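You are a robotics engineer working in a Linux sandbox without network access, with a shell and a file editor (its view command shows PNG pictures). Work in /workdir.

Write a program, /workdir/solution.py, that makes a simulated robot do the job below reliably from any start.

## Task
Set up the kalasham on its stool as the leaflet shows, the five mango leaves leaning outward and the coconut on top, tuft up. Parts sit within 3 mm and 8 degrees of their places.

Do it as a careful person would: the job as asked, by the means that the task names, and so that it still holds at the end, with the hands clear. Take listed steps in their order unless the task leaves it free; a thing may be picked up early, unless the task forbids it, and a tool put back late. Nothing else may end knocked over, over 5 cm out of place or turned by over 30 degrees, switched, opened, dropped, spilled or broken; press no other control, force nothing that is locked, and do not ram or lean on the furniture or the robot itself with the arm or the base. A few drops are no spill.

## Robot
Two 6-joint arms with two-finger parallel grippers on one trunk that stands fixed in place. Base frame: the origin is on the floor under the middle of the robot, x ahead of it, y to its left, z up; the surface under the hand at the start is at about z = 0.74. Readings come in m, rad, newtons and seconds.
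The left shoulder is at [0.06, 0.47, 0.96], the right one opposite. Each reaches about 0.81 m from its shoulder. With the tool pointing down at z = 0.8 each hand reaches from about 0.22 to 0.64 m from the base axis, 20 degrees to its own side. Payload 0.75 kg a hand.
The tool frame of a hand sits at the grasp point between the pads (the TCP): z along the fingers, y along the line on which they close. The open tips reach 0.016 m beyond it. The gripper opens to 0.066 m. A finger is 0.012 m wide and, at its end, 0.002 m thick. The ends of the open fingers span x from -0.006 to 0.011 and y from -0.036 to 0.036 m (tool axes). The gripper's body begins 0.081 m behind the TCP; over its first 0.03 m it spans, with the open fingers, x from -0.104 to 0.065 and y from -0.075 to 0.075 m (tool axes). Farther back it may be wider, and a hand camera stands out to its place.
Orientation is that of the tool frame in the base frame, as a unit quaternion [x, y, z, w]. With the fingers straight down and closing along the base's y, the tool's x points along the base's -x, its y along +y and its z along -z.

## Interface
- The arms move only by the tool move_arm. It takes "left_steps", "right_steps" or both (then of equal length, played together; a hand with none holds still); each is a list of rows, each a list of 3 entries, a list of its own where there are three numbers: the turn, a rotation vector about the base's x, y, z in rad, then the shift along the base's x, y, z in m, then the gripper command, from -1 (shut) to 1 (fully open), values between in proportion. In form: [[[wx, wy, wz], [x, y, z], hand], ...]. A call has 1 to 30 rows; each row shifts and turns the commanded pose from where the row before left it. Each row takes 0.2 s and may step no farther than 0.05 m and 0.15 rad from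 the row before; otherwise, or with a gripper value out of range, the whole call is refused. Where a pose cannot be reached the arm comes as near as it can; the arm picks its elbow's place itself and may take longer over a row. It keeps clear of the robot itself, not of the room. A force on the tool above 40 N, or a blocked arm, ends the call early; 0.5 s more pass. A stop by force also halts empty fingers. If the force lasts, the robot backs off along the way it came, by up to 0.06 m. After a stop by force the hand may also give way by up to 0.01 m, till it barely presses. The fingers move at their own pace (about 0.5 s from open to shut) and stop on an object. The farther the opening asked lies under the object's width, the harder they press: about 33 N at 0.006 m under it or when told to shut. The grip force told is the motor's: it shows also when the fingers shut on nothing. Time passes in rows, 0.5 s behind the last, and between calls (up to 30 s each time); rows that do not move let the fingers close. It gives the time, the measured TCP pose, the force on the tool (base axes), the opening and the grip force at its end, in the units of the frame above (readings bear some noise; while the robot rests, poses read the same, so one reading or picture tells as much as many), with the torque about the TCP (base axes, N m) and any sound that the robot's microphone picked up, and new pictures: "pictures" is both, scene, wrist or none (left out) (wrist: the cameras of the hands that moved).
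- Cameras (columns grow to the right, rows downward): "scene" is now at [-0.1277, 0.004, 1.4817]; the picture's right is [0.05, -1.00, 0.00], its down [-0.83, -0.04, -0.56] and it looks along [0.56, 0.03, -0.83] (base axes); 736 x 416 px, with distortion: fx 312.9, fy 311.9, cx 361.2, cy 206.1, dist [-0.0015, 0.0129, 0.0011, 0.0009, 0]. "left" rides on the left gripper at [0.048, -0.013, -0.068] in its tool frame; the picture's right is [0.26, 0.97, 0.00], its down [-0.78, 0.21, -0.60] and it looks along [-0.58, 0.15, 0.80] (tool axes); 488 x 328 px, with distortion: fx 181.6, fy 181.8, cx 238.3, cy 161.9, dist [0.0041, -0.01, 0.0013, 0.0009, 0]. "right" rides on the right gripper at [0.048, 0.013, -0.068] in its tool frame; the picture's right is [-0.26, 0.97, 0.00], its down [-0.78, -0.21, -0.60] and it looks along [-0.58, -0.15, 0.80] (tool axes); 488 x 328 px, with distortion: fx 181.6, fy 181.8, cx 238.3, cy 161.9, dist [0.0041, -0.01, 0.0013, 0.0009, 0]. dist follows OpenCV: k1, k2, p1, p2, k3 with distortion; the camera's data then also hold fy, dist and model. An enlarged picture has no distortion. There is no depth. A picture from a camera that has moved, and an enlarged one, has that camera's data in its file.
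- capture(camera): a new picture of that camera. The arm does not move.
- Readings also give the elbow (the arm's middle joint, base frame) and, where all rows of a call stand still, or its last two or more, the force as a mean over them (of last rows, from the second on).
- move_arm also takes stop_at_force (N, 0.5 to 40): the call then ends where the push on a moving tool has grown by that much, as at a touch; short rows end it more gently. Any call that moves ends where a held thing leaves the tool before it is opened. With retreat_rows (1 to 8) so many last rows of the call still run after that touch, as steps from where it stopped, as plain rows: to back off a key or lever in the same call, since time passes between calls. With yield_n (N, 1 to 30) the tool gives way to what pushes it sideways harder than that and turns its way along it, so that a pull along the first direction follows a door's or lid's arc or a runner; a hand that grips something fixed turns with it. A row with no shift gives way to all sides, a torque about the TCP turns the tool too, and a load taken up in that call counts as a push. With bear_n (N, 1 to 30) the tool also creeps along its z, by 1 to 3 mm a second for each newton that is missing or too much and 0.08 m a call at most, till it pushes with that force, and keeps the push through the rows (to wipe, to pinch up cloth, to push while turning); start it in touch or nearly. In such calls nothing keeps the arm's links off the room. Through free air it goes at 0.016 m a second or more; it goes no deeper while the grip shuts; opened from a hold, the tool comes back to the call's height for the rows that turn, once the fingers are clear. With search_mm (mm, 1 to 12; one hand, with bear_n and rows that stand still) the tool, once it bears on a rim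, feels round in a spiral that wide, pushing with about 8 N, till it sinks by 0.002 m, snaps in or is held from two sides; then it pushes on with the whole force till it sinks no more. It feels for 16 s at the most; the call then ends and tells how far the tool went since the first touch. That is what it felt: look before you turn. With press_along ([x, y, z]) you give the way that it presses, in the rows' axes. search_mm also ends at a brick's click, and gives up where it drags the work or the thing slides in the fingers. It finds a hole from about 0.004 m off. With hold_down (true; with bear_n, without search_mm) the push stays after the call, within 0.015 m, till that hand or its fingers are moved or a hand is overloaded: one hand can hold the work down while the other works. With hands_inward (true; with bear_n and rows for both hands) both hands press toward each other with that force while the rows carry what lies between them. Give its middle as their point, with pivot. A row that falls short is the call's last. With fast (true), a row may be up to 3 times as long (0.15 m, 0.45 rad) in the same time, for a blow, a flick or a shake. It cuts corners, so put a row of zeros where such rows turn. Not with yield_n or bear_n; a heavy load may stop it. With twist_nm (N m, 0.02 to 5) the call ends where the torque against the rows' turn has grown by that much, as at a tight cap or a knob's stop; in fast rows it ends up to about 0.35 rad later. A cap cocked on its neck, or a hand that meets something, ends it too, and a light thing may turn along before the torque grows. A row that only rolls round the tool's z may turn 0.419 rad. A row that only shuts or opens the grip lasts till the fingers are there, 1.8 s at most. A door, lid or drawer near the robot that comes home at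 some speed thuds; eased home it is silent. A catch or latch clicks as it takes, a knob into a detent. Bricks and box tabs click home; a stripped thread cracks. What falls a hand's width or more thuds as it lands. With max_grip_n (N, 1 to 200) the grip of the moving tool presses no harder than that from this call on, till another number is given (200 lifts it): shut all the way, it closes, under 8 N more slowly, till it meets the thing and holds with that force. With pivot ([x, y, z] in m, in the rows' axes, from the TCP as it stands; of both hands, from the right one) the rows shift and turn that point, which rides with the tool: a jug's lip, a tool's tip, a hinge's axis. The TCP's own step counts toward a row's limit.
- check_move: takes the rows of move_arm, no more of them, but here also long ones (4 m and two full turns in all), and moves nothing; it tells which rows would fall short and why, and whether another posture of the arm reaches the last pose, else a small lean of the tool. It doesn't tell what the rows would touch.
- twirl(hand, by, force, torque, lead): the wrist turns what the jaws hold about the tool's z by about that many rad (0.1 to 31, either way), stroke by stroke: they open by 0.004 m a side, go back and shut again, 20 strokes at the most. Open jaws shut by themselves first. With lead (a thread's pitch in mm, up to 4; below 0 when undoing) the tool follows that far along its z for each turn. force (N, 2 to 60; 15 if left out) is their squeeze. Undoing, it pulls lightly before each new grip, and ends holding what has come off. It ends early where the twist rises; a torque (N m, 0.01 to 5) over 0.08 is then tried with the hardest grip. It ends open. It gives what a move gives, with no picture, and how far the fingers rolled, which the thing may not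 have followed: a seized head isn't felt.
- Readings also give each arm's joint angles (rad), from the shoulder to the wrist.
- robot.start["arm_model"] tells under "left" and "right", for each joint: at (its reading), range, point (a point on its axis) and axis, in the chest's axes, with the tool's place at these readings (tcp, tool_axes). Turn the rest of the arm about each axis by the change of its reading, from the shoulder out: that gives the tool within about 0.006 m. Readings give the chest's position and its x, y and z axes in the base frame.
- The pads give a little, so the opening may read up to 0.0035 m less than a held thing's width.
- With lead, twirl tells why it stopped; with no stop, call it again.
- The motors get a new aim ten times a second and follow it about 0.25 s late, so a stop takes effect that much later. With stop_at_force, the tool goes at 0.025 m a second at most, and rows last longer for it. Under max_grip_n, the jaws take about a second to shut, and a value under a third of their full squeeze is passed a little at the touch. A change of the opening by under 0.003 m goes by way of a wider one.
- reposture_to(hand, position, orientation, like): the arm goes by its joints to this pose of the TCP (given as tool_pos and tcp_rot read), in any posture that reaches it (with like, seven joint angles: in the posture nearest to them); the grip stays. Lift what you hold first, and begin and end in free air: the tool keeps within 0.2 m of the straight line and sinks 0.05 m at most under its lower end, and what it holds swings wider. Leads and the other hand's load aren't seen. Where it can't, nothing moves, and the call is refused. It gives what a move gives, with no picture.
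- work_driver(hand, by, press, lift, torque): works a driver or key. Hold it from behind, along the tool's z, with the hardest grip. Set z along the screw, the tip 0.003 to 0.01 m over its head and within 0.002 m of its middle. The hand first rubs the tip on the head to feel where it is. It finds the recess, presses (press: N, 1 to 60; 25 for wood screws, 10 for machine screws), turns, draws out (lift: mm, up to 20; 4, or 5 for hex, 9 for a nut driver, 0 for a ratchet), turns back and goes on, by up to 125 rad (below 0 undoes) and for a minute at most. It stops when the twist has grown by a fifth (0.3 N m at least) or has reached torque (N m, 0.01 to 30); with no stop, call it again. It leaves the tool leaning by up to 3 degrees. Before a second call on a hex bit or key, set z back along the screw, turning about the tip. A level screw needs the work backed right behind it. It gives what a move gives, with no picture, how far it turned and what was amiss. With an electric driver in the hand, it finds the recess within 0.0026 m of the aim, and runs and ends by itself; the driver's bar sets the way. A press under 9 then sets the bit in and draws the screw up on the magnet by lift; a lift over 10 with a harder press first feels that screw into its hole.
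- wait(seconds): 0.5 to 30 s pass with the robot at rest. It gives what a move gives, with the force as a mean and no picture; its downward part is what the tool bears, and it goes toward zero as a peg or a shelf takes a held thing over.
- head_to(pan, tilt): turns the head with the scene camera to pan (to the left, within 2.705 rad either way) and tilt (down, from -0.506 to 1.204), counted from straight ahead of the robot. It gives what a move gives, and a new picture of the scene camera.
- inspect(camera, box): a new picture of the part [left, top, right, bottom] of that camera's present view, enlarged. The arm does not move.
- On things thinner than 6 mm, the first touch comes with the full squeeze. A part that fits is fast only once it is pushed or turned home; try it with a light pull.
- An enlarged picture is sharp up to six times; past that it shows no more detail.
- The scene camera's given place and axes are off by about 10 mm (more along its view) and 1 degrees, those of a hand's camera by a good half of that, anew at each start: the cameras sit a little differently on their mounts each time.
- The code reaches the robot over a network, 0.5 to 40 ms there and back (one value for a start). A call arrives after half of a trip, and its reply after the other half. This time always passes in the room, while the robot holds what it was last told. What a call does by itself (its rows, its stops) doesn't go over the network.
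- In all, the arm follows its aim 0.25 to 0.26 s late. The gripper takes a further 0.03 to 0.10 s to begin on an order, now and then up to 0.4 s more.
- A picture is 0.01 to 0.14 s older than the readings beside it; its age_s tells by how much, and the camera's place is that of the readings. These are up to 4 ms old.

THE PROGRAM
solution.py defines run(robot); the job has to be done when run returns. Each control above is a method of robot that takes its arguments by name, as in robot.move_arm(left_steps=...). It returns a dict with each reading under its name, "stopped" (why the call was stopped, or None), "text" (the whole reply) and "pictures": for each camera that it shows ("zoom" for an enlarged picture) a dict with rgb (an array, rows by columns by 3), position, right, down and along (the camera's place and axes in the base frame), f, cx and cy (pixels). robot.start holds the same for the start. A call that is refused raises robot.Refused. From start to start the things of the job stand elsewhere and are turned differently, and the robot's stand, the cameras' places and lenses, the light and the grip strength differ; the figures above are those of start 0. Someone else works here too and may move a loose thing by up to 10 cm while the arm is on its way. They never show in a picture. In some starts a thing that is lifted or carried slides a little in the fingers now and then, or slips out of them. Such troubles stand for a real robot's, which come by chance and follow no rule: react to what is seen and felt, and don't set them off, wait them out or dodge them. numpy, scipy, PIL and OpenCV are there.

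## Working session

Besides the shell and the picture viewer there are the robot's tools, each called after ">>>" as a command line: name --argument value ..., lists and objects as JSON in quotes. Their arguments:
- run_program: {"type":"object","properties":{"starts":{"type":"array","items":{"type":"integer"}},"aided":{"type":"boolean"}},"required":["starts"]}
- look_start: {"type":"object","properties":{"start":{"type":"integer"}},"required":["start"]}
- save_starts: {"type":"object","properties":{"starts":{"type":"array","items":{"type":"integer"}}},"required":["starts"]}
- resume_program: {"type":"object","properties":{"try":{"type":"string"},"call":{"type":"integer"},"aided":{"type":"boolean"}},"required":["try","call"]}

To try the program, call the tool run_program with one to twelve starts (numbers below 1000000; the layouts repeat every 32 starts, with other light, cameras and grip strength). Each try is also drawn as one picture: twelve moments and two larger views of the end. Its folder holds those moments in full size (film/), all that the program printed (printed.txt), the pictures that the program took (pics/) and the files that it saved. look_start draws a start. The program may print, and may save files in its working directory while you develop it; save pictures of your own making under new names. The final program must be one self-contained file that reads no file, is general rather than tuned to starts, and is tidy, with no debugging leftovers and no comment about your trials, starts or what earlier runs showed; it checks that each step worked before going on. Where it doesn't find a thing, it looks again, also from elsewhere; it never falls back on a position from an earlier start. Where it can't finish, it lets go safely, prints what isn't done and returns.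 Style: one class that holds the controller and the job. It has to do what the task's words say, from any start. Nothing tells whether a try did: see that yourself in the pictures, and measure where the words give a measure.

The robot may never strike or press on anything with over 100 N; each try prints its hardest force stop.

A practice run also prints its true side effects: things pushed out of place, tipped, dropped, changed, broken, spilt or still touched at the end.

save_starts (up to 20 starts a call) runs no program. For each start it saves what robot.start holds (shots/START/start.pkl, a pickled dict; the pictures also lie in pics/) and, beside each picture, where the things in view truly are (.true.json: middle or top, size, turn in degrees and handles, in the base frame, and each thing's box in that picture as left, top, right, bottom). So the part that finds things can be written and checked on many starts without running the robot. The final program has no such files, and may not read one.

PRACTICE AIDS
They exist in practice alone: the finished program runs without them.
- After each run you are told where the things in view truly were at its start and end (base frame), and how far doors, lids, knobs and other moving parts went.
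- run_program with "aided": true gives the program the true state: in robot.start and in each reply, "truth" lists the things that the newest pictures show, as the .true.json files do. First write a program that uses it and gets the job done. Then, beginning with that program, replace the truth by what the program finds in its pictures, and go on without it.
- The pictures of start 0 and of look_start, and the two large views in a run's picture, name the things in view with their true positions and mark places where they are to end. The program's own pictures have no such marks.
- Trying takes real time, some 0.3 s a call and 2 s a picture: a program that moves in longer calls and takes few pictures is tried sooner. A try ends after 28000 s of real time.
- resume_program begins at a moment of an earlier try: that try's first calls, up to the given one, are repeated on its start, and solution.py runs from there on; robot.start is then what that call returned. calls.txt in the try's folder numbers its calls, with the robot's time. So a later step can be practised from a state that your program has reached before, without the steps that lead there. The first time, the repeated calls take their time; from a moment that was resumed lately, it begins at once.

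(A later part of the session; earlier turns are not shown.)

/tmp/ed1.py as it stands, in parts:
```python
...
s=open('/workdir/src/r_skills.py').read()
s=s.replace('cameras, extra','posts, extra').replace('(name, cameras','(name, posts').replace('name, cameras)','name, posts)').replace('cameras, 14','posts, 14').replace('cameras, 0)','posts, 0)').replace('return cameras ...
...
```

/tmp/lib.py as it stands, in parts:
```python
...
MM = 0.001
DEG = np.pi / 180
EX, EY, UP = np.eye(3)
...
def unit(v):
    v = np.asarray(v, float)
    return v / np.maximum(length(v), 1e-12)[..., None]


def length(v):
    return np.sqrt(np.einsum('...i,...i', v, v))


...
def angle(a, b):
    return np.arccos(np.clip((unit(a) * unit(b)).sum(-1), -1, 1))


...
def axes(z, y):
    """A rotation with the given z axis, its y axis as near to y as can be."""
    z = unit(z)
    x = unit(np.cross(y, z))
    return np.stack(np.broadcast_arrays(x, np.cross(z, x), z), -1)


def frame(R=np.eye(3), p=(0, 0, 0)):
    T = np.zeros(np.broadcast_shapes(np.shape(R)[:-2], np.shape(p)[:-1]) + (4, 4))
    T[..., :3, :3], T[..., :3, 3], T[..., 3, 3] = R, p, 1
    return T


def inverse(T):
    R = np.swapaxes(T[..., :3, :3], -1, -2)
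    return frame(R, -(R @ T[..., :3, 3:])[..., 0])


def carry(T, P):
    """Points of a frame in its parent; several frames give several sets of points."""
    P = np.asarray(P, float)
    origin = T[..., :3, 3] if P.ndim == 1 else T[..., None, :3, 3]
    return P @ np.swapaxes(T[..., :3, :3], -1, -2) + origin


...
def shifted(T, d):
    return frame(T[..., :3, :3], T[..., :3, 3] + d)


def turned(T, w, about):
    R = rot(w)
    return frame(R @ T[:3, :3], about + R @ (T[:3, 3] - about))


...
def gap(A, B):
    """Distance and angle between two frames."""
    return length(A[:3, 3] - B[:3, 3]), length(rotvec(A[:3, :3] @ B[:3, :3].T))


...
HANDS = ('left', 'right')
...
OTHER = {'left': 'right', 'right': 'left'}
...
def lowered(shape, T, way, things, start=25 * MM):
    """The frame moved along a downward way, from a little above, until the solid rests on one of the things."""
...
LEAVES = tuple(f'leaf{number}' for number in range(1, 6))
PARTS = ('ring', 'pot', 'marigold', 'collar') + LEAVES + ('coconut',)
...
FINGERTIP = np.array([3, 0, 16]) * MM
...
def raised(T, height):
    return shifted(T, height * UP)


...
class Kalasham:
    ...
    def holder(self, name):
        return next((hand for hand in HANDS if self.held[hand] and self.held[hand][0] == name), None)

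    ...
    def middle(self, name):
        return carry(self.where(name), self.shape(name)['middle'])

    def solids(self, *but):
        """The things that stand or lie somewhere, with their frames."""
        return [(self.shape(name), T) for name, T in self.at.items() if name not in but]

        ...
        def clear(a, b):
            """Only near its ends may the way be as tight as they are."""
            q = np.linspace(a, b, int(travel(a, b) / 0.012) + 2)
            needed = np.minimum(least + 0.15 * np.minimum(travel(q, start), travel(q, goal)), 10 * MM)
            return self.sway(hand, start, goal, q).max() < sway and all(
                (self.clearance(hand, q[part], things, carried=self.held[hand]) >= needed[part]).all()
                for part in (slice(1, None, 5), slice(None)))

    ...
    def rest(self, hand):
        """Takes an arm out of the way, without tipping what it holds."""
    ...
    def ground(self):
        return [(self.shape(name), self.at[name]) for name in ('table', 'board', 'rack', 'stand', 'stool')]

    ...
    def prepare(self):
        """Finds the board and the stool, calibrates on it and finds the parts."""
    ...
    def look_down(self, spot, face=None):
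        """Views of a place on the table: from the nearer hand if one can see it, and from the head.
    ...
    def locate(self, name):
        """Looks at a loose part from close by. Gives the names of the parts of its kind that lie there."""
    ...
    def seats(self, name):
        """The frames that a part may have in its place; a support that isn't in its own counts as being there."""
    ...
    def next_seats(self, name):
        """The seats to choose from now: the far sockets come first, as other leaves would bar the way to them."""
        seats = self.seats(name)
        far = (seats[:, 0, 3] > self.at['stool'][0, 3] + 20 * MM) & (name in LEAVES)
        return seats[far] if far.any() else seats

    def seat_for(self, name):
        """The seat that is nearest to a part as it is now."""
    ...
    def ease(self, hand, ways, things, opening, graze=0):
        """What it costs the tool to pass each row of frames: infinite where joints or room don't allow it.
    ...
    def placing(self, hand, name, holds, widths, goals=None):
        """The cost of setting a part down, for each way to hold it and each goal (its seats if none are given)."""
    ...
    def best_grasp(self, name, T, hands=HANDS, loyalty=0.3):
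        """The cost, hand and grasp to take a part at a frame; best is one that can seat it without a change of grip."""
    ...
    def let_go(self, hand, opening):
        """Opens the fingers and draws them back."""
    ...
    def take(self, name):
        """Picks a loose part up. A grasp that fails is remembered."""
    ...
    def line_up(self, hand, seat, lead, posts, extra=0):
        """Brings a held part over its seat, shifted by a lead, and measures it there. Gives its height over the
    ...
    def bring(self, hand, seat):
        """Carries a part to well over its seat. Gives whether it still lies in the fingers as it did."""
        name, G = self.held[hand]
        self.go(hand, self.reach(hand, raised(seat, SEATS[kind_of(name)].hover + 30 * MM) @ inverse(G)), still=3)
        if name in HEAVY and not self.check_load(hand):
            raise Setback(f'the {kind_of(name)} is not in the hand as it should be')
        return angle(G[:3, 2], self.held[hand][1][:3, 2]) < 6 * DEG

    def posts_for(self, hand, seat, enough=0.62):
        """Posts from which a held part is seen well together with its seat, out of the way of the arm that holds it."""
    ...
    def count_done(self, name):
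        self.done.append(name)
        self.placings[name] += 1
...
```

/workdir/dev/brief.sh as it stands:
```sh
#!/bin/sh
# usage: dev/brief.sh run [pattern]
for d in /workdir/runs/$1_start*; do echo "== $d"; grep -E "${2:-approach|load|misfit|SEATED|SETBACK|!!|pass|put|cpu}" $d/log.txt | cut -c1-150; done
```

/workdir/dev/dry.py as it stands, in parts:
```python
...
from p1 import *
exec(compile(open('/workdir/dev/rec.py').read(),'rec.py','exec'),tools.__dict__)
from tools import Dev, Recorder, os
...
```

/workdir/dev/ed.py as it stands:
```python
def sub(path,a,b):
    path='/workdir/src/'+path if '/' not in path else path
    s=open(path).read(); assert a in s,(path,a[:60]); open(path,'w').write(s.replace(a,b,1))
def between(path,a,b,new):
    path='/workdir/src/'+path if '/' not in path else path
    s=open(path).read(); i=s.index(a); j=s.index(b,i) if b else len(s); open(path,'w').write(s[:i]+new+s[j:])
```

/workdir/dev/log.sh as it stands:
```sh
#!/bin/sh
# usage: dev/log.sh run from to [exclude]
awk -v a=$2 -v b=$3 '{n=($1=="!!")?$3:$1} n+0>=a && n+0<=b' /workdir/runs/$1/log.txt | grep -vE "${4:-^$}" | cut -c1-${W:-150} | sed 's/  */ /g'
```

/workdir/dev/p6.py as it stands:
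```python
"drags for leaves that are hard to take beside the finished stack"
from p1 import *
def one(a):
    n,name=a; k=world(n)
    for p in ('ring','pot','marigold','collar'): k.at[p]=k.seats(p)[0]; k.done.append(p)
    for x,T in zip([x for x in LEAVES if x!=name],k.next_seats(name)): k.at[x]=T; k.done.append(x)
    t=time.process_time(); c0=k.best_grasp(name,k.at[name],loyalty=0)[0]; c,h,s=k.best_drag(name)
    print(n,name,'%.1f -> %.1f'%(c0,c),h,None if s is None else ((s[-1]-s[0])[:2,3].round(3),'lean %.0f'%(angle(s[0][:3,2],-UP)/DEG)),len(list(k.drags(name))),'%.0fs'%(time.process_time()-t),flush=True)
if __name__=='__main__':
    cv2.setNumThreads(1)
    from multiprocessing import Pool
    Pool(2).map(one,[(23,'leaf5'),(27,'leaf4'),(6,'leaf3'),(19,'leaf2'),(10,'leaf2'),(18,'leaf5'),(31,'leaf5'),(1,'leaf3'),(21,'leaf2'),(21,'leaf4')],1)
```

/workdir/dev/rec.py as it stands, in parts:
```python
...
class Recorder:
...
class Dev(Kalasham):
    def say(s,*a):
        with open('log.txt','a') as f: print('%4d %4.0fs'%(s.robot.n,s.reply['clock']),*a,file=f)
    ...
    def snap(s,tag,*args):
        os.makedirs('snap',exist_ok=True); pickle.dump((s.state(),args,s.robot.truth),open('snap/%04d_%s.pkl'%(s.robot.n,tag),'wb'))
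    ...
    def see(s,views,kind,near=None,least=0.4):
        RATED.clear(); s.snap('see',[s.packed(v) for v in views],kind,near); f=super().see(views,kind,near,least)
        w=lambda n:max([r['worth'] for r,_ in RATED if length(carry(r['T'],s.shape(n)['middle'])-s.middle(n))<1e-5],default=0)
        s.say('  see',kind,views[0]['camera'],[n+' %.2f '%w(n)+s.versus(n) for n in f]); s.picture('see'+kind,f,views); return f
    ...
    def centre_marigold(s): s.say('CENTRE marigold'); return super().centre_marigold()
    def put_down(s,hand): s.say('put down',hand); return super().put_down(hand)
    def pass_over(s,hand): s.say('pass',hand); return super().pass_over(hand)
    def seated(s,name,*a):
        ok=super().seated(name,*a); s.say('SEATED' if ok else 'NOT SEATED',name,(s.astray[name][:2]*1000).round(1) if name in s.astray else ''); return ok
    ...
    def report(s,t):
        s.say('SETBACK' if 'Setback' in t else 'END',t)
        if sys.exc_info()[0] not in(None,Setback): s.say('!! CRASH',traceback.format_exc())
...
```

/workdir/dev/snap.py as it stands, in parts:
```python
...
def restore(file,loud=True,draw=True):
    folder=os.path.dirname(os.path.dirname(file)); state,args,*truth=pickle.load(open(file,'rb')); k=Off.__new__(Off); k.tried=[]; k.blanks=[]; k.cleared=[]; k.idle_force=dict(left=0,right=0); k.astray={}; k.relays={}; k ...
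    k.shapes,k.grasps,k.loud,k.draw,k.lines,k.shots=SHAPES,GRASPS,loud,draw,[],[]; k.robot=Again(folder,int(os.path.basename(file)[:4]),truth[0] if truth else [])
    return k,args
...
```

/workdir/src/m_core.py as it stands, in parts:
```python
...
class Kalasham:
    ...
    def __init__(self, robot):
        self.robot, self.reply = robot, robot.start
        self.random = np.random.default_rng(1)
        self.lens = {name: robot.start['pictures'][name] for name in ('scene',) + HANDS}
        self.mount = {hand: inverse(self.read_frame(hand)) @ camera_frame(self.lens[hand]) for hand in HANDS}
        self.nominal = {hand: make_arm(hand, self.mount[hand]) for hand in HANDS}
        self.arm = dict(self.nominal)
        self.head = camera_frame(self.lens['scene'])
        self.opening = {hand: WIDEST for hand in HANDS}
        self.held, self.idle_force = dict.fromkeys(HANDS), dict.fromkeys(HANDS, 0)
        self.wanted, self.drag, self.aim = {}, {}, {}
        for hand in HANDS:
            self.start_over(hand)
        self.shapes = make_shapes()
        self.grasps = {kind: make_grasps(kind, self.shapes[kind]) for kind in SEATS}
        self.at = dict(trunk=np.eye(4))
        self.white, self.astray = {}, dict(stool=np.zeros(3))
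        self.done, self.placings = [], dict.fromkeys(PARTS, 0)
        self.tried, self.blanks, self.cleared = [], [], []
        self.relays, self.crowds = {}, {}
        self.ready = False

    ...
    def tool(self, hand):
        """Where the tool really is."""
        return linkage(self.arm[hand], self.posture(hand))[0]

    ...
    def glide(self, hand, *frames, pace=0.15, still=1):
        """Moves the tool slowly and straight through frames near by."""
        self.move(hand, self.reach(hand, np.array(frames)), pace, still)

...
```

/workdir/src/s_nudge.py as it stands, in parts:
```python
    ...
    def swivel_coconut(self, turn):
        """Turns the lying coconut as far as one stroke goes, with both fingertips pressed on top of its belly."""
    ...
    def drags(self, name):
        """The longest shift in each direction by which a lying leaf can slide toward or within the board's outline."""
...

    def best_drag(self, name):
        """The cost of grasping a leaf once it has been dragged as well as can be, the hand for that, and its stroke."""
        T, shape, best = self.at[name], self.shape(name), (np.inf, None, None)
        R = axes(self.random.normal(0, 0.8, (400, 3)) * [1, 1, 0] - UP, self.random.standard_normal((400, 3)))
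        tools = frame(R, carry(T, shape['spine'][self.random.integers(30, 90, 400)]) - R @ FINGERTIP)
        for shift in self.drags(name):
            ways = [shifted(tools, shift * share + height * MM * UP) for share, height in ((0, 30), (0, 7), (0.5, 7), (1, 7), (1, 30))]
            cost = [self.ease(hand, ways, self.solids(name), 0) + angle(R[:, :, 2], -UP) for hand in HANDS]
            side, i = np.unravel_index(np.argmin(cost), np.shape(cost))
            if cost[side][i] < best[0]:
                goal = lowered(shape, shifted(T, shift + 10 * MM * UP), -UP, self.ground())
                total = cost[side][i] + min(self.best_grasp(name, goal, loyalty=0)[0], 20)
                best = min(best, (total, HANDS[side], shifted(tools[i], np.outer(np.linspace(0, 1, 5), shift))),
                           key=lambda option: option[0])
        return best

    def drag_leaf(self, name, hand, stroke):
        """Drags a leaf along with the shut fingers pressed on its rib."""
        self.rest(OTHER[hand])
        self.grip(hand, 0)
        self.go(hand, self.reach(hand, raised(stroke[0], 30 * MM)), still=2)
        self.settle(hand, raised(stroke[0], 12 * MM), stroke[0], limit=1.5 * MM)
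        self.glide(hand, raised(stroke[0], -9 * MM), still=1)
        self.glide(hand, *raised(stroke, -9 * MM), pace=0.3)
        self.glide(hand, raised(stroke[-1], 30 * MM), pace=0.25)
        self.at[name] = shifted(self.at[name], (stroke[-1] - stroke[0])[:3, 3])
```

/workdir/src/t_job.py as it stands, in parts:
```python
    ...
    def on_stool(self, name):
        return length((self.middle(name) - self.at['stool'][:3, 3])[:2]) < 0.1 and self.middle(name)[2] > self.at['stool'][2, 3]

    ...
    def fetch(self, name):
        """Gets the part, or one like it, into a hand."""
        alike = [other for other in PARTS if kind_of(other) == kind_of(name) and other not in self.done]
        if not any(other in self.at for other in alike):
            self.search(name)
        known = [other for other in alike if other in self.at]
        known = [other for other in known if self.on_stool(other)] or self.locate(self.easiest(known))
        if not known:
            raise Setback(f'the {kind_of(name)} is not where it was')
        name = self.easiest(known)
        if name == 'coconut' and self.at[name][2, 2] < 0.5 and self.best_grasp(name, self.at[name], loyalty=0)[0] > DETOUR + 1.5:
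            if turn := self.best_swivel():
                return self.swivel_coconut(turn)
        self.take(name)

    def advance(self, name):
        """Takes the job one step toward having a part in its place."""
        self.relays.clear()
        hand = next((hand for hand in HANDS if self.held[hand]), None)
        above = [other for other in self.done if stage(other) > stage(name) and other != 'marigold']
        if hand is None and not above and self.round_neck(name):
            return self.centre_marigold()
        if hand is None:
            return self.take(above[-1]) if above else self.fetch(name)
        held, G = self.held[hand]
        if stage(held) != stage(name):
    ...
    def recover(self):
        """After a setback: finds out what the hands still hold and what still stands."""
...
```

```bash
cd /workdir; export OMP_NUM_THREADS=1 OPENBLAS_NUM_THREADS=1; cat > /tmp/e4.py <<'E'
import sys; sys.path.insert(0,'/workdir/dev')
from ed import *
between('s_nudge.py',"    def best_drag","    def drag_leaf",'''    def best_drag(self, name):
        """The cost of grasping a leaf once it has been dragged as well as can be, the hand for that, and its stroke."""
        T, shape, things, options = self.at[name], self.shape(name), self.solids(name), []
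        R = axes(self.random.normal(0, 0.8, (8000, 3)) * [1, 1, 0] - UP, self.random.standard_normal((8000, 3)))
        along = self.random.integers(10, 126, len(R))
        tools, shifts = frame(R, carry(T, shape['spine'][along]) - R @ FINGERTIP), list(self.drags(name))
        awkward = angle(R[:, :, 2], -UP) + ((along - 60) / 50) ** 2
        for hand in HANDS:
            first = self.ease(hand, [raised(tools, 30 * MM), raised(tools, 7 * MM)], things, 0) + awkward
            good = np.argsort(first)[:min((first < np.inf).sum(), 300)]
            for shift in shifts if len(good) else ():
                ways = [shifted(tools[good], shift * share + high * MM * UP) for share, high in ((0.5, 7), (1, 7), (1, 30))]
                cost = first[good] + self.ease(hand, ways, things, 0)
                if cost.min() < np.inf:
                    goal = lowered(shape, shifted(T, shift + 10 * MM * UP), -UP, self.ground())
                    stroke = shifted(tools[good[cost.argmin()]], np.outer(np.linspace(0, 1, 5), shift))
                    options.append((cost.min() / 2 + min(self.best_grasp(name, goal, loyalty=0)[0], 20), hand, stroke))
        return min(options, key=lambda option: option[0], default=(np.inf, None, None))

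''')
sub('t_job.py',"""                return self.swivel_coconut(turn)
        self.take(name)
""","""                return self.swivel_coconut(turn)
        misses = sum(length(spot - self.middle(name)) < 40 * MM for spot in self.misses)
        if name in LEAVES and self.at[name][2, 2] < 0.97 and not self.on_stool(name):
            cost = self.best_grasp(name, self.at[name], loyalty=0)[0] + 3 * misses
            if cost > 10:
                after, hand, stroke = self.best_drag(name)
                if after < cost - 2:
                    self.misses.clear()
                    return self.drag_leaf(name, hand, stroke)
        self.misses.append(self.middle(name))
        self.take(name)
        self.misses.pop()
""")
sub('m_core.py',"self.tried, self.blanks, self.cleared = [], [], []","self.tried, self.misses, self.blanks = [], [], []")
sub('/workdir/dev/snap.py',"k.cleared=[];","k.misses=[];")
sub('/workdir/dev/rec.py',"    def put_down(s","    def drag_leaf(s,name,hand,st): s.say('DRAG',hand,name,s.middle(name).round(3),(st[-1]-st[0])[:2,3].round(3),'lean %.0f'%(angle(st[0][:3,2],-UP)/DEG)); return super().drag_leaf(name,hand,st)\n    def put_down(s")
E
python3 /tmp/e4.py; timeout 500 python3 dev/p6.py 2>&1 | tail -12
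cat > dev/t8.py <<'E'
def run(robot):
    k=Dev(Recorder(robot)); t0=time.process_time(); k.prepare()
    def guarded(f,*a):
        try: return f(*a)
        except Setback as e:
            k.report(f'Setback: {e}.')
            with suppress(Setback): k.recover()
    def drag(spot):
        names=k.see(k.look_down(spot),'leaf',spot); name=min(names,key=lambda n:length(k.middle(n)-spot)); a=k.at[name]; c,h,s=k.best_drag(name)
        if h is None: return k.say('no drag')
        k.drag_leaf(name,h,s); want=k.middle(name); names=k.locate(name); name=min(names,key=lambda n:length(k.middle(n)-want))
        k.say('DRAGGED to',k.middle(name).round(3),'off',((k.middle(name)-want)*1000).round(),'turned %.0f'%(gap(a,k.at[name])[1]/DEG))
    spots=[k.middle(n) for n in sorted([n for n in LEAVES if n in k.at],key=lambda n:-k.at[n][0,3])]
    for spot in spots[:3]: guarded(drag,spot)
    for _ in range(10):
        todo=[n for n in PARTS if n not in k.done]
        if todo[0]=='marigold': break
        guarded(k.advance,todo[0])
    for it in range(2):
        guarded(k.fetch,'marigold') if it==0 else guarded(k.take,'marigold')
        hand=k.holder('marigold')
        if hand is None: break
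        G=k.held[hand][1]; seats=k.next_seats('marigold'); c,=k.placing(hand,'marigold',inverse(G)[None],np.array([.016])); seat=seats[c.argmin()]
        k.bring(hand,seat); posts=k.posts_for(hand,seat); k.line_up(hand,seat,0*UP,posts); k.line_up(hand,k.seat_for('marigold'),0*UP,posts); G=k.held[hand][1]; seat=k.seat_for('marigold')
        way=-unit((carry(k.tool(hand),FINGERTIP)-seat[:3,3])*[1,1,0]); T=shifted(turned(seat,np.cross(UP,way)*20*DEG,seat[:3,3]+.044*way),way*.0025+.002*UP)
        k.glide(hand,raised(T,.015)@inverse(G),T@inverse(G),still=2); k.let_go(hand,.024); k.count_done('marigold'); k.say('HUNG?')
        if k.seated('marigold',posts): k.rest(OTHER[hand]); k.done.remove('marigold'); break
        guarded(k.recover)
        for _ in range(5):
            if 'marigold' in k.done: break
            guarded(k.advance,'marigold')
        break
    k.say('cpu',time.process_time()-t0,k.done)
E
dev/build.sh t8; timeout 400 python3 dev/dry.py 7 27 2>&1 | tail -5
```

```text
23 leaf5 17.8 -> 5.5 left (array([-0.029,  0.096]), 'lean 43') 9 1s
27 leaf4 15.1 -> 2.2 right (array([-0.016, -0.068]), 'lean 48') 8 1s
6 leaf3 4.5 -> 4.0 right (array([ 0.029, -0.096]), 'lean 15') 6 1s
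19 leaf2 3.7 -> 2.9 right (array([-0.007, -0.029]), 'lean 8') 8 2s
10 leaf2 3.5 -> 1.8 right (array([-0.048, -0.015]), 'lean 15') 7 2s
18 leaf5 0.9 -> 1.1 right (array([ 0.009, -0.029]), 'lean 29') 4 1s
31 leaf5 5.2 -> 2.7 right (array([-0.061, -0.066]), 'lean 38') 7 1s
1 leaf3 3.9 -> 4.0 right (array([ 0.026, -0.086]), 'lean 9') 5 1s
21 leaf2 5.1 -> 4.1 left (array([-0.029,  0.096]), 'lean 21') 5 2s
21 leaf4 4.9 -> 4.7 right (array([ 0.029, -0.096]), 'lean 29') 9 2s
7 The kalasham is set up.
7 done 10 clock 597 calls 419 cpu 19 pass 2 put 0
27 Not in place: coconut.
27 done 9 clock 3962 calls 1685 cpu 91 pass 1 put 0
```

>>> run_program --starts '[163,170,183,187]' --aided true

```text
start 163: the program ran to its end; ended at 518 s after 253 calls; force stops 0; side effects: none; picture: runs/031_start163/film.png
truly, at the start (base frame, m): kalasham stool middle [0.384, -0.091, 0.764], turned -12.0 degrees; brass pot ring middle [0.441, 0.104, 0.76], turned -50.0 degrees; kalasham pot middle [0.579, -0.094, 0.798], turned 23.0 degrees; marigold ring middle [0.417, 0.245, 0.757], turned -102.0 degrees; brass leaf collar middle [0.437, -0.274, 0.765], turned 98.0 degrees; enamel mango leaf middle [0.582, -0.518, 0.741], turned -5.0 degrees; enamel mango leaf middle [0.356, -0.242, 0.746], turned -125.0 degrees; enamel mango leaf middle [0.631, -0.332, 0.746], turned -73.0 degrees; enamel mango leaf middle [0.473, -0.523, 0.741], turned -126.0 degrees; enamel mango leaf middle [0.441, -0.437, 0.746], turned -40.0 degrees; turmeric coconut middle [0.741, 0.202, 0.773], turned 74.0 degrees; red felt board middle [0.487, -0.067, 0.753], turned -88.0 degrees
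truly, at the end (base frame, m): kalasham stool middle [0.384, -0.091, 0.764], turned -12.0 degrees; brass pot ring middle [0.385, -0.09, 0.783], turned 20.0 degrees; kalasham pot middle [0.385, -0.091, 0.835], turned -1.0 degrees; marigold ring middle [0.385, -0.092, 0.859], turned -18.0 degrees; brass leaf collar middle [0.437, -0.274, 0.765], turned 98.0 degrees; enamel mango leaf middle [0.556, -0.513, 0.741], turned -4.0 degrees; enamel mango leaf middle [0.356, -0.242, 0.746], turned -131.0 degrees; enamel mango leaf middle [0.631, -0.331, 0.751], turned 9.0 degrees; enamel mango leaf middle [0.473, -0.523, 0.741], turned -126.0 degrees; enamel mango leaf middle [0.441, -0.437, 0.746], turned -40.0 degrees; turmeric coconut middle [0.741, 0.202, 0.773], turned 74.0 degrees

start 170: the program ran to its end; ended at 567 s after 296 calls; force stops 0; side effects: none; picture: runs/031_start170/film.png
truly, at the start (base frame, m): kalasham stool middle [0.522, -0.005, 0.764], turned -91.0 degrees; brass pot ring middle [0.403, 0.178, 0.76], turned -95.0 degrees; kalasham pot middle [0.544, 0.152, 0.798], turned -128.0 degrees; marigold ring middle [0.366, 0.295, 0.757], turned -6.0 degrees; brass leaf collar middle [0.445, -0.159, 0.766], turned -91.0 degrees; enamel mango leaf middle [0.336, 0.02, 0.747], turned 8.0 degrees; enamel mango leaf middle [0.441, -0.352, 0.747], turned 58.0 degrees; enamel mango leaf middle [0.532, -0.107, 0.751], turned 134.0 degrees; enamel mango leaf middle [0.568, -0.365, 0.746], turned -113.0 degrees; enamel mango leaf middle [0.624, -0.237, 0.747], turned -106.0 degrees; turmeric coconut middle [0.802, 0.278, 0.773], turned 85.0 degrees; red felt board middle [0.492, -0.004, 0.753], turned -91.0 degrees
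truly, at the end (base frame, m): kalasham stool middle [0.522, -0.005, 0.764], turned -91.0 degrees; brass pot ring middle [0.523, -0.005, 0.783], turned -55.0 degrees; kalasham pot middle [0.524, -0.005, 0.835], turned -161.0 degrees; marigold ring middle [0.523, -0.006, 0.859], turned 21.0 degrees; brass leaf collar middle [0.445, -0.159, 0.766], turned -91.0 degrees; enamel mango leaf middle [0.336, 0.02, 0.747], turned 8.0 degrees; enamel mango leaf middle [0.441, -0.352, 0.747], turned 58.0 degrees; enamel mango leaf middle [0.543, -0.104, 0.751], turned 135.0 degrees; enamel mango leaf middle [0.568, -0.364, 0.746], turned -110.0 degrees; enamel mango leaf middle [0.623, -0.245, 0.747], turned 177.0 degrees; turmeric coconut middle [0.802, 0.278, 0.773], turned 85.0 degrees

start 183: the program ran to its end; ended at 1076 s after 592 calls; force stops 0; side effects: none; picture: runs/031_start183/film.png
truly, at the start (base frame, m): kalasham stool middle [0.473, -0.053, 0.764], turned -165.0 degrees; brass pot ring middle [0.324, -0.01, 0.757], turned -170.0 degrees; kalasham pot middle [0.576, 0.12, 0.798], turned -90.0 degrees; marigold ring middle [0.416, 0.28, 0.757], turned 133.0 degrees; brass leaf collar middle [0.418, -0.229, 0.765], turned -90.0 degrees; enamel mango leaf middle [0.436, -0.338, 0.751], turned 159.0 degrees; enamel mango leaf middle [0.606, 0.024, 0.751], turned -139.0 degrees; enamel mango leaf middle [0.596, -0.214, 0.751], turned 46.0 degrees; enamel mango leaf middle [0.453, -0.437, 0.747], turned 152.0 degrees; enamel mango leaf middle [0.54, -0.5, 0.741], turned -174.0 degrees; turmeric coconut middle [0.621, 0.472, 0.773], turned -17.0 degrees; red felt board middle [0.505, -0.054, 0.753], turned -90.0 degrees
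truly, at the end (base frame, m): kalasham stool middle [0.472, -0.054, 0.764], turned -165.0 degrees; brass pot ring middle [0.472, -0.055, 0.783], turned 80.0 degrees; kalasham pot middle [0.472, -0.054, 0.835], turned -107.0 degrees; marigold ring middle [0.477, -0.054, 0.879], turned -137.0 degrees; brass leaf collar middle [0.418, -0.229, 0.765], turned -90.0 degrees; enamel mango leaf middle [0.436, -0.338, 0.751], turned 159.0 degrees; enamel mango leaf middle [0.606, 0.024, 0.751], turned -139.0 degrees; enamel mango leaf middle [0.597, -0.206, 0.751], turned 45.0 degrees; enamel mango leaf middle [0.45, -0.427, 0.751], turned -105.0 degrees; enamel mango leaf middle [0.539, -0.503, 0.742], turned 140.0 degrees; turmeric coconut middle [0.621, 0.472, 0.773], turned -17.0 degrees

start 187: the program ran to its end; ended at 579 s after 311 calls; force stops 0; side effects: none; picture: runs/031_start187/film.png
truly, at the start (base frame, m): kalasham stool middle [0.467, -0.004, 0.764], turned 94.0 degrees; brass pot ring middle [0.403, 0.129, 0.76], turned -72.0 degrees; kalasham pot middle [0.52, 0.165, 0.798], turned -90.0 degrees; marigold ring middle [0.332, 0.352, 0.757], turned 18.0 degrees; brass leaf collar middle [0.292, 0.119, 0.765], turned -178.0 degrees; enamel mango leaf middle [0.318, 0.007, 0.748], turned 92.0 degrees; enamel mango leaf middle [0.332, -0.327, 0.751], turned -14.0 degrees; enamel mango leaf middle [0.607, -0.013, 0.747], turned -112.0 degrees; enamel mango leaf middle [0.302, -0.082, 0.747], turned -21.0 degrees; enamel mango leaf middle [0.539, -0.172, 0.751], turned -129.0 degrees; turmeric coconut middle [0.735, 0.271, 0.773], turned 135.0 degrees; red felt board middle [0.45, -0.01, 0.753], turned -90.0 degrees
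truly, at the end (base frame, m): kalasham stool middle [0.465, -0.003, 0.764], turned 94.0 degrees; brass pot ring middle [0.465, -0.004, 0.783], turned -39.0 degrees; kalasham pot middle [0.465, -0.004, 0.835], turned -96.0 degrees; marigold ring middle [0.464, -0.005, 0.859], turned 96.0 degrees; brass leaf collar middle [0.292, 0.119, 0.765], turned -178.0 degrees; enamel mango leaf middle [0.317, 0.007, 0.751], turned -179.0 degrees; enamel mango leaf middle [0.383, -0.307, 0.751], turned -52.0 degrees; enamel mango leaf middle [0.611, -0.013, 0.747], turned -106.0 degrees; enamel mango leaf middle [0.302, -0.082, 0.747], turned -21.0 degrees; enamel mango leaf middle [0.541, -0.183, 0.751], turned -36.0 degrees; turmeric coconut middle [0.735, 0.271, 0.773], turned 135.0 degrees
```

```bash
cd /workdir; dev/brief.sh 031 "DRAG|drag|HUNG|SEATED|SETB|!!|put|CENTRE|cpu|see leaf scene"; dev/log.sh 031_start183 200 330 "settle|posts|fit (stool|ring)|misfit (ring|pot)"
```

```text
== /workdir/runs/031_start163
  67  140s   see leaf scene ['leaf1 0.92 err[-13   9  14] tilt 87/55', 'leaf2 0.89 err[-2  0  1] tilt 56/55', 'leaf3 0.88 err[1 0 0] tilt 59/60', 'lea
  70  154s DRAG right leaf5 [ 0.633 -0.333  0.746] [-0.043 -0.042] lean 15
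  82  185s DRAGGED to [ 0.633 -0.333  0.752] off [42. 42.  5.] turned 61
  86  194s DRAG right leaf2 [ 0.584 -0.521  0.741] [-0.038  0.013] lean 4
  96  216s DRAGGED to [ 0.558 -0.515  0.741] off [12. -7. -1.] turned 2
 100  229s no drag
 138  292s SEATED ring [-0.4  0.9]
 184  365s SEATED pot [ 0.1 -0.8]
 216  430s HUNG?
 219  430s NOT SEATED marigold [2. 1.]
 234  478s CENTRE marigold
 253  518s cpu 38.502141497 ['ring', 'pot', 'marigold']
== /workdir/runs/031_start170
  54  111s   see leaf scene ['leaf1 0.89 err[-2 -2 -1] tilt 58/58', 'leaf2 0.85 err[-1 -1  1] tilt 59/58', 'leaf3 0.75 err[-2 -1  2] tilt 57/61', 'lea
  57  122s DRAG right leaf2 [ 0.622 -0.241  0.747] [-0.054 -0.072] lean 15
  69  151s DRAGGED to [ 0.565 -0.37   0.747] off [ -3. -57.   0.] turned 72
  73  162s DRAG right leaf5 [ 0.531 -0.112  0.752] [ 0.032 -0.025] lean 18
  85  192s DRAGGED to [ 0.542 -0.109  0.752] off [-21.  27.  -0.] turned 1
  89  200s DRAG right leaf2 [ 0.565 -0.37   0.747] [-0.031  0.039] lean 1
 100  226s DRAGGED to [ 0.565 -0.367  0.747] off [ 31. -37.  -0.] turned 5
 155  307s SEATED ring [-0.8  0.3]
 198  367s SEATED pot [-1.   0.6]
 231  428s HUNG?
 234  428s NOT SEATED marigold [-0.7  0.5]
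 249  469s CENTRE marigold
 276  527s CENTRE marigold
 296  568s cpu 42.513911339 ['ring', 'pot', 'marigold']
== /workdir/runs/031_start183
  55  110s   see leaf scene ['leaf1 0.84 err[ 0 -1  0] tilt 55/55', 'leaf2 0.82 err[-1 -1  1] tilt 66/66', 'leaf3 0.55 err[-18   5  18] tilt 63/66', '
  58  121s DRAG right leaf1 [ 0.542 -0.503  0.74 ] [-0.029 -0.008] lean 3
  68  147s DRAGGED to [ 0.539 -0.505  0.743] off [26.  6.  3.] turned 43
  72  161s DRAG right leaf3 [ 0.597 -0.217  0.75 ] [0.03  0.005] lean 19
  83  189s DRAGGED to [ 0.597 -0.208  0.751] off [-30.   3.   1.] turned 2
  87  199s DRAG right leaf4 [ 0.454 -0.439  0.748] [-0.031  0.039] lean 1
  99  228s DRAGGED to [ 0.451 -0.428  0.752] off [ 29. -28.   4.] turned 93
 143  293s SEATED ring [-0.1 -0.7]
 183  356s SEATED pot [ 0.  -0.2]
 219  427s HUNG?
 222  427s NOT SEATED marigold 
 302  588s SETBACK Setback: the marigold is not to be found.
 372  701s SETBACK Setback: the marigold is not to be found.
 445  825s SETBACK Setback: the marigold is not to be found.
 516  943s SETBACK Setback: the marigold is not to be found.
 586 1064s SETBACK Setback: the marigold is not to be found.
 592 1076s cpu 64.569306826 ['ring', 'pot']
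== /workdir/runs/031_start187
  57  128s   see leaf scene ['leaf1 0.92 err[ 0 -2  0] tilt 64/64', 'leaf2 0.87 err[1 0 0] tilt 65/66', 'leaf3 0.86 err[-1 -1  1] tilt 59/58', 'leaf4 
  60  141s DRAG right leaf4 [ 0.609 -0.007  0.75 ] [-0.028 -0.064] lean 53
  72  175s DRAGGED to [ 0.615 -0.011  0.755] off [33. 61.  5.] turned 10
  76  186s DRAG left leaf1 [0.323 0.009 0.748] [0.016 0.047] lean 5
  87  216s DRAGGED to [0.322 0.009 0.752] off [-17. -47.   4.] turned 70
  91  224s DRAG right leaf2 [ 0.339 -0.324  0.751] [0.054 0.084] lean 4
 102  249s DRAGGED to [ 0.39  -0.303  0.751] off [ -3. -64.   1.] turned 37
 149  305s SEATED ring [-0.6 -0.4]
 242  431s SEATED pot [-0.1 -0.4]
 273  490s HUNG?
 276  490s NOT SEATED marigold [ 2.9 -0.6]
 291  534s CENTRE marigold
 311  579s cpu 52.182575011 ['ring', 'pot', 'marigold']
 200 387s load marigold 0.65 0.70/52 0.73/104 tries 1 shift [ 0.4 0.2 -0.4] turn [1. 0. 1.] w 16.4 err[2 0 0] tilt 1/1
 208 404s fit marigold 0.58 0.71/43 0.68/52 0.61/106 moved 1.2mm 1.0° err[1 0 1] tilt 1/1
 208 404s fit pot 0.66 0.78/95 0.84/56 0.76/121 moved 0.2mm 0.1° err[0 0 0] tilt 0/0
 216 416s fit marigold 0.65 0.77/40 0.70/52 0.70/106 moved 0.9mm 0.7° err[0 0 1] tilt 0/0
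 216 416s fit pot 0.67 0.81/89 0.82/54 0.78/123 moved 0.1mm 0.1° err[0 0 0] tilt 0/0
 218 425s grip left miss [2.2 0.3 6.6] -> [2.2 0.2 6.5] w 24.4 F 0.1 lean 32
 219 427s HUNG?
 222 427s fit marigold 0.32 0.41/78 0.43/47 0.53/65 moved 12.3mm 24.6° err[ -5 0 -20] tilt 0/28
 222 427s fit pot 0.66 0.73/151 0.85/78 0.83/146 moved 0.2mm 0.5° err[0 0 0] tilt 0/0
 222 427s NOT SEATED marigold 
 222 427s review
 229 447s fit pot 0.61 0.67/211 0.75/182 moved 0.4mm 0.3° err[0 0 1] tilt 0/0
 229 447s fit marigold 0.34 0.47/89 0.49/73 moved 13.0mm 18.3° err[ -5 0 -20] tilt 0/28
 229 447s fit pot 0.60 0.72/194 0.76/178 moved 0.0mm 0.0° err[0 0 1] tilt 0/0
 234 463s fit marigold 0.34 0.49/91 0.53/81 moved 13.5mm 15.5° err[ -5 0 -20] tilt 0/28
 234 463s fit pot 0.59 0.70/209 0.69/197 moved 0.1mm 0.0° err[0 0 1] tilt 0/0
 238 475s fit marigold 0.36 0.43/94 0.66/99 moved 14.6mm 19.0° err[ -5 0 -20] tilt 0/28
 238 475s fit pot 0.60 0.71/214 0.74/159 moved 0.1mm 0.0° err[ 0 -1 1] tilt 0/0
 238 475s reviewed ['ring', 'pot']
 247 475s see marigold scene []
 247 475s see marigold scene []
 250 482s see marigold right []
 254 490s see marigold right []
 258 496s see marigold right []
 262 504s see marigold right []
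 266 513s see marigold right []
 270 520s see marigold right []
 274 528s see marigold right []
 278 535s see marigold right []
 282 544s see marigold left []
 286 554s see marigold left []
 290 563s see marigold left []
 294 572s see marigold left []
 298 580s see marigold left []
 302 588s see marigold left []
 302 588s SETBACK Setback: the marigold is not to be found.
 302 588s review
 308 600s fit pot 0.57 0.68/234 0.65/151 moved 0.4mm 1.1° err[0 0 0] tilt 1/0
 308 600s reviewed ['ring', 'pot']
 317 600s see marigold scene []
 317 600s see marigold scene []
 320 607s see marigold right []
 324 613s see marigold right []
 328 620s see marigold right []
```

```bash
cd /workdir; ls; wc -l src/*; cat dev/build.sh
```

```text
dev
pics
runs
shots
solution.py
src
start0
   120 src/a_math.py
    70 src/b_arm.py
   353 src/c_solids.py
   246 src/d_vision.py
   111 src/e_dots.py
   311 src/f_find.py
   167 src/g_grasps.py
   184 src/m_core.py
   125 src/n_route.py
    56 src/o_calib.py
   219 src/p_look.py
   155 src/q_plan.py
   309 src/r_skills.py
    82 src/s_nudge.py
   159 src/t_job.py
     6 src/z_run.py
  2673 total
#!/bin/sh
# usage: dev/build.sh [experiment]   (no argument: the final program)
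cd /workdir
if [ -n "$1" ]; then cat src/[a-y]_*.py dev/rec.py dev/$1.py > solution.py; else cat src/[a-z]_*.py > solution.py; fi
python3 -c "compile(open('solution.py').read(),'solution.py','exec')"
```

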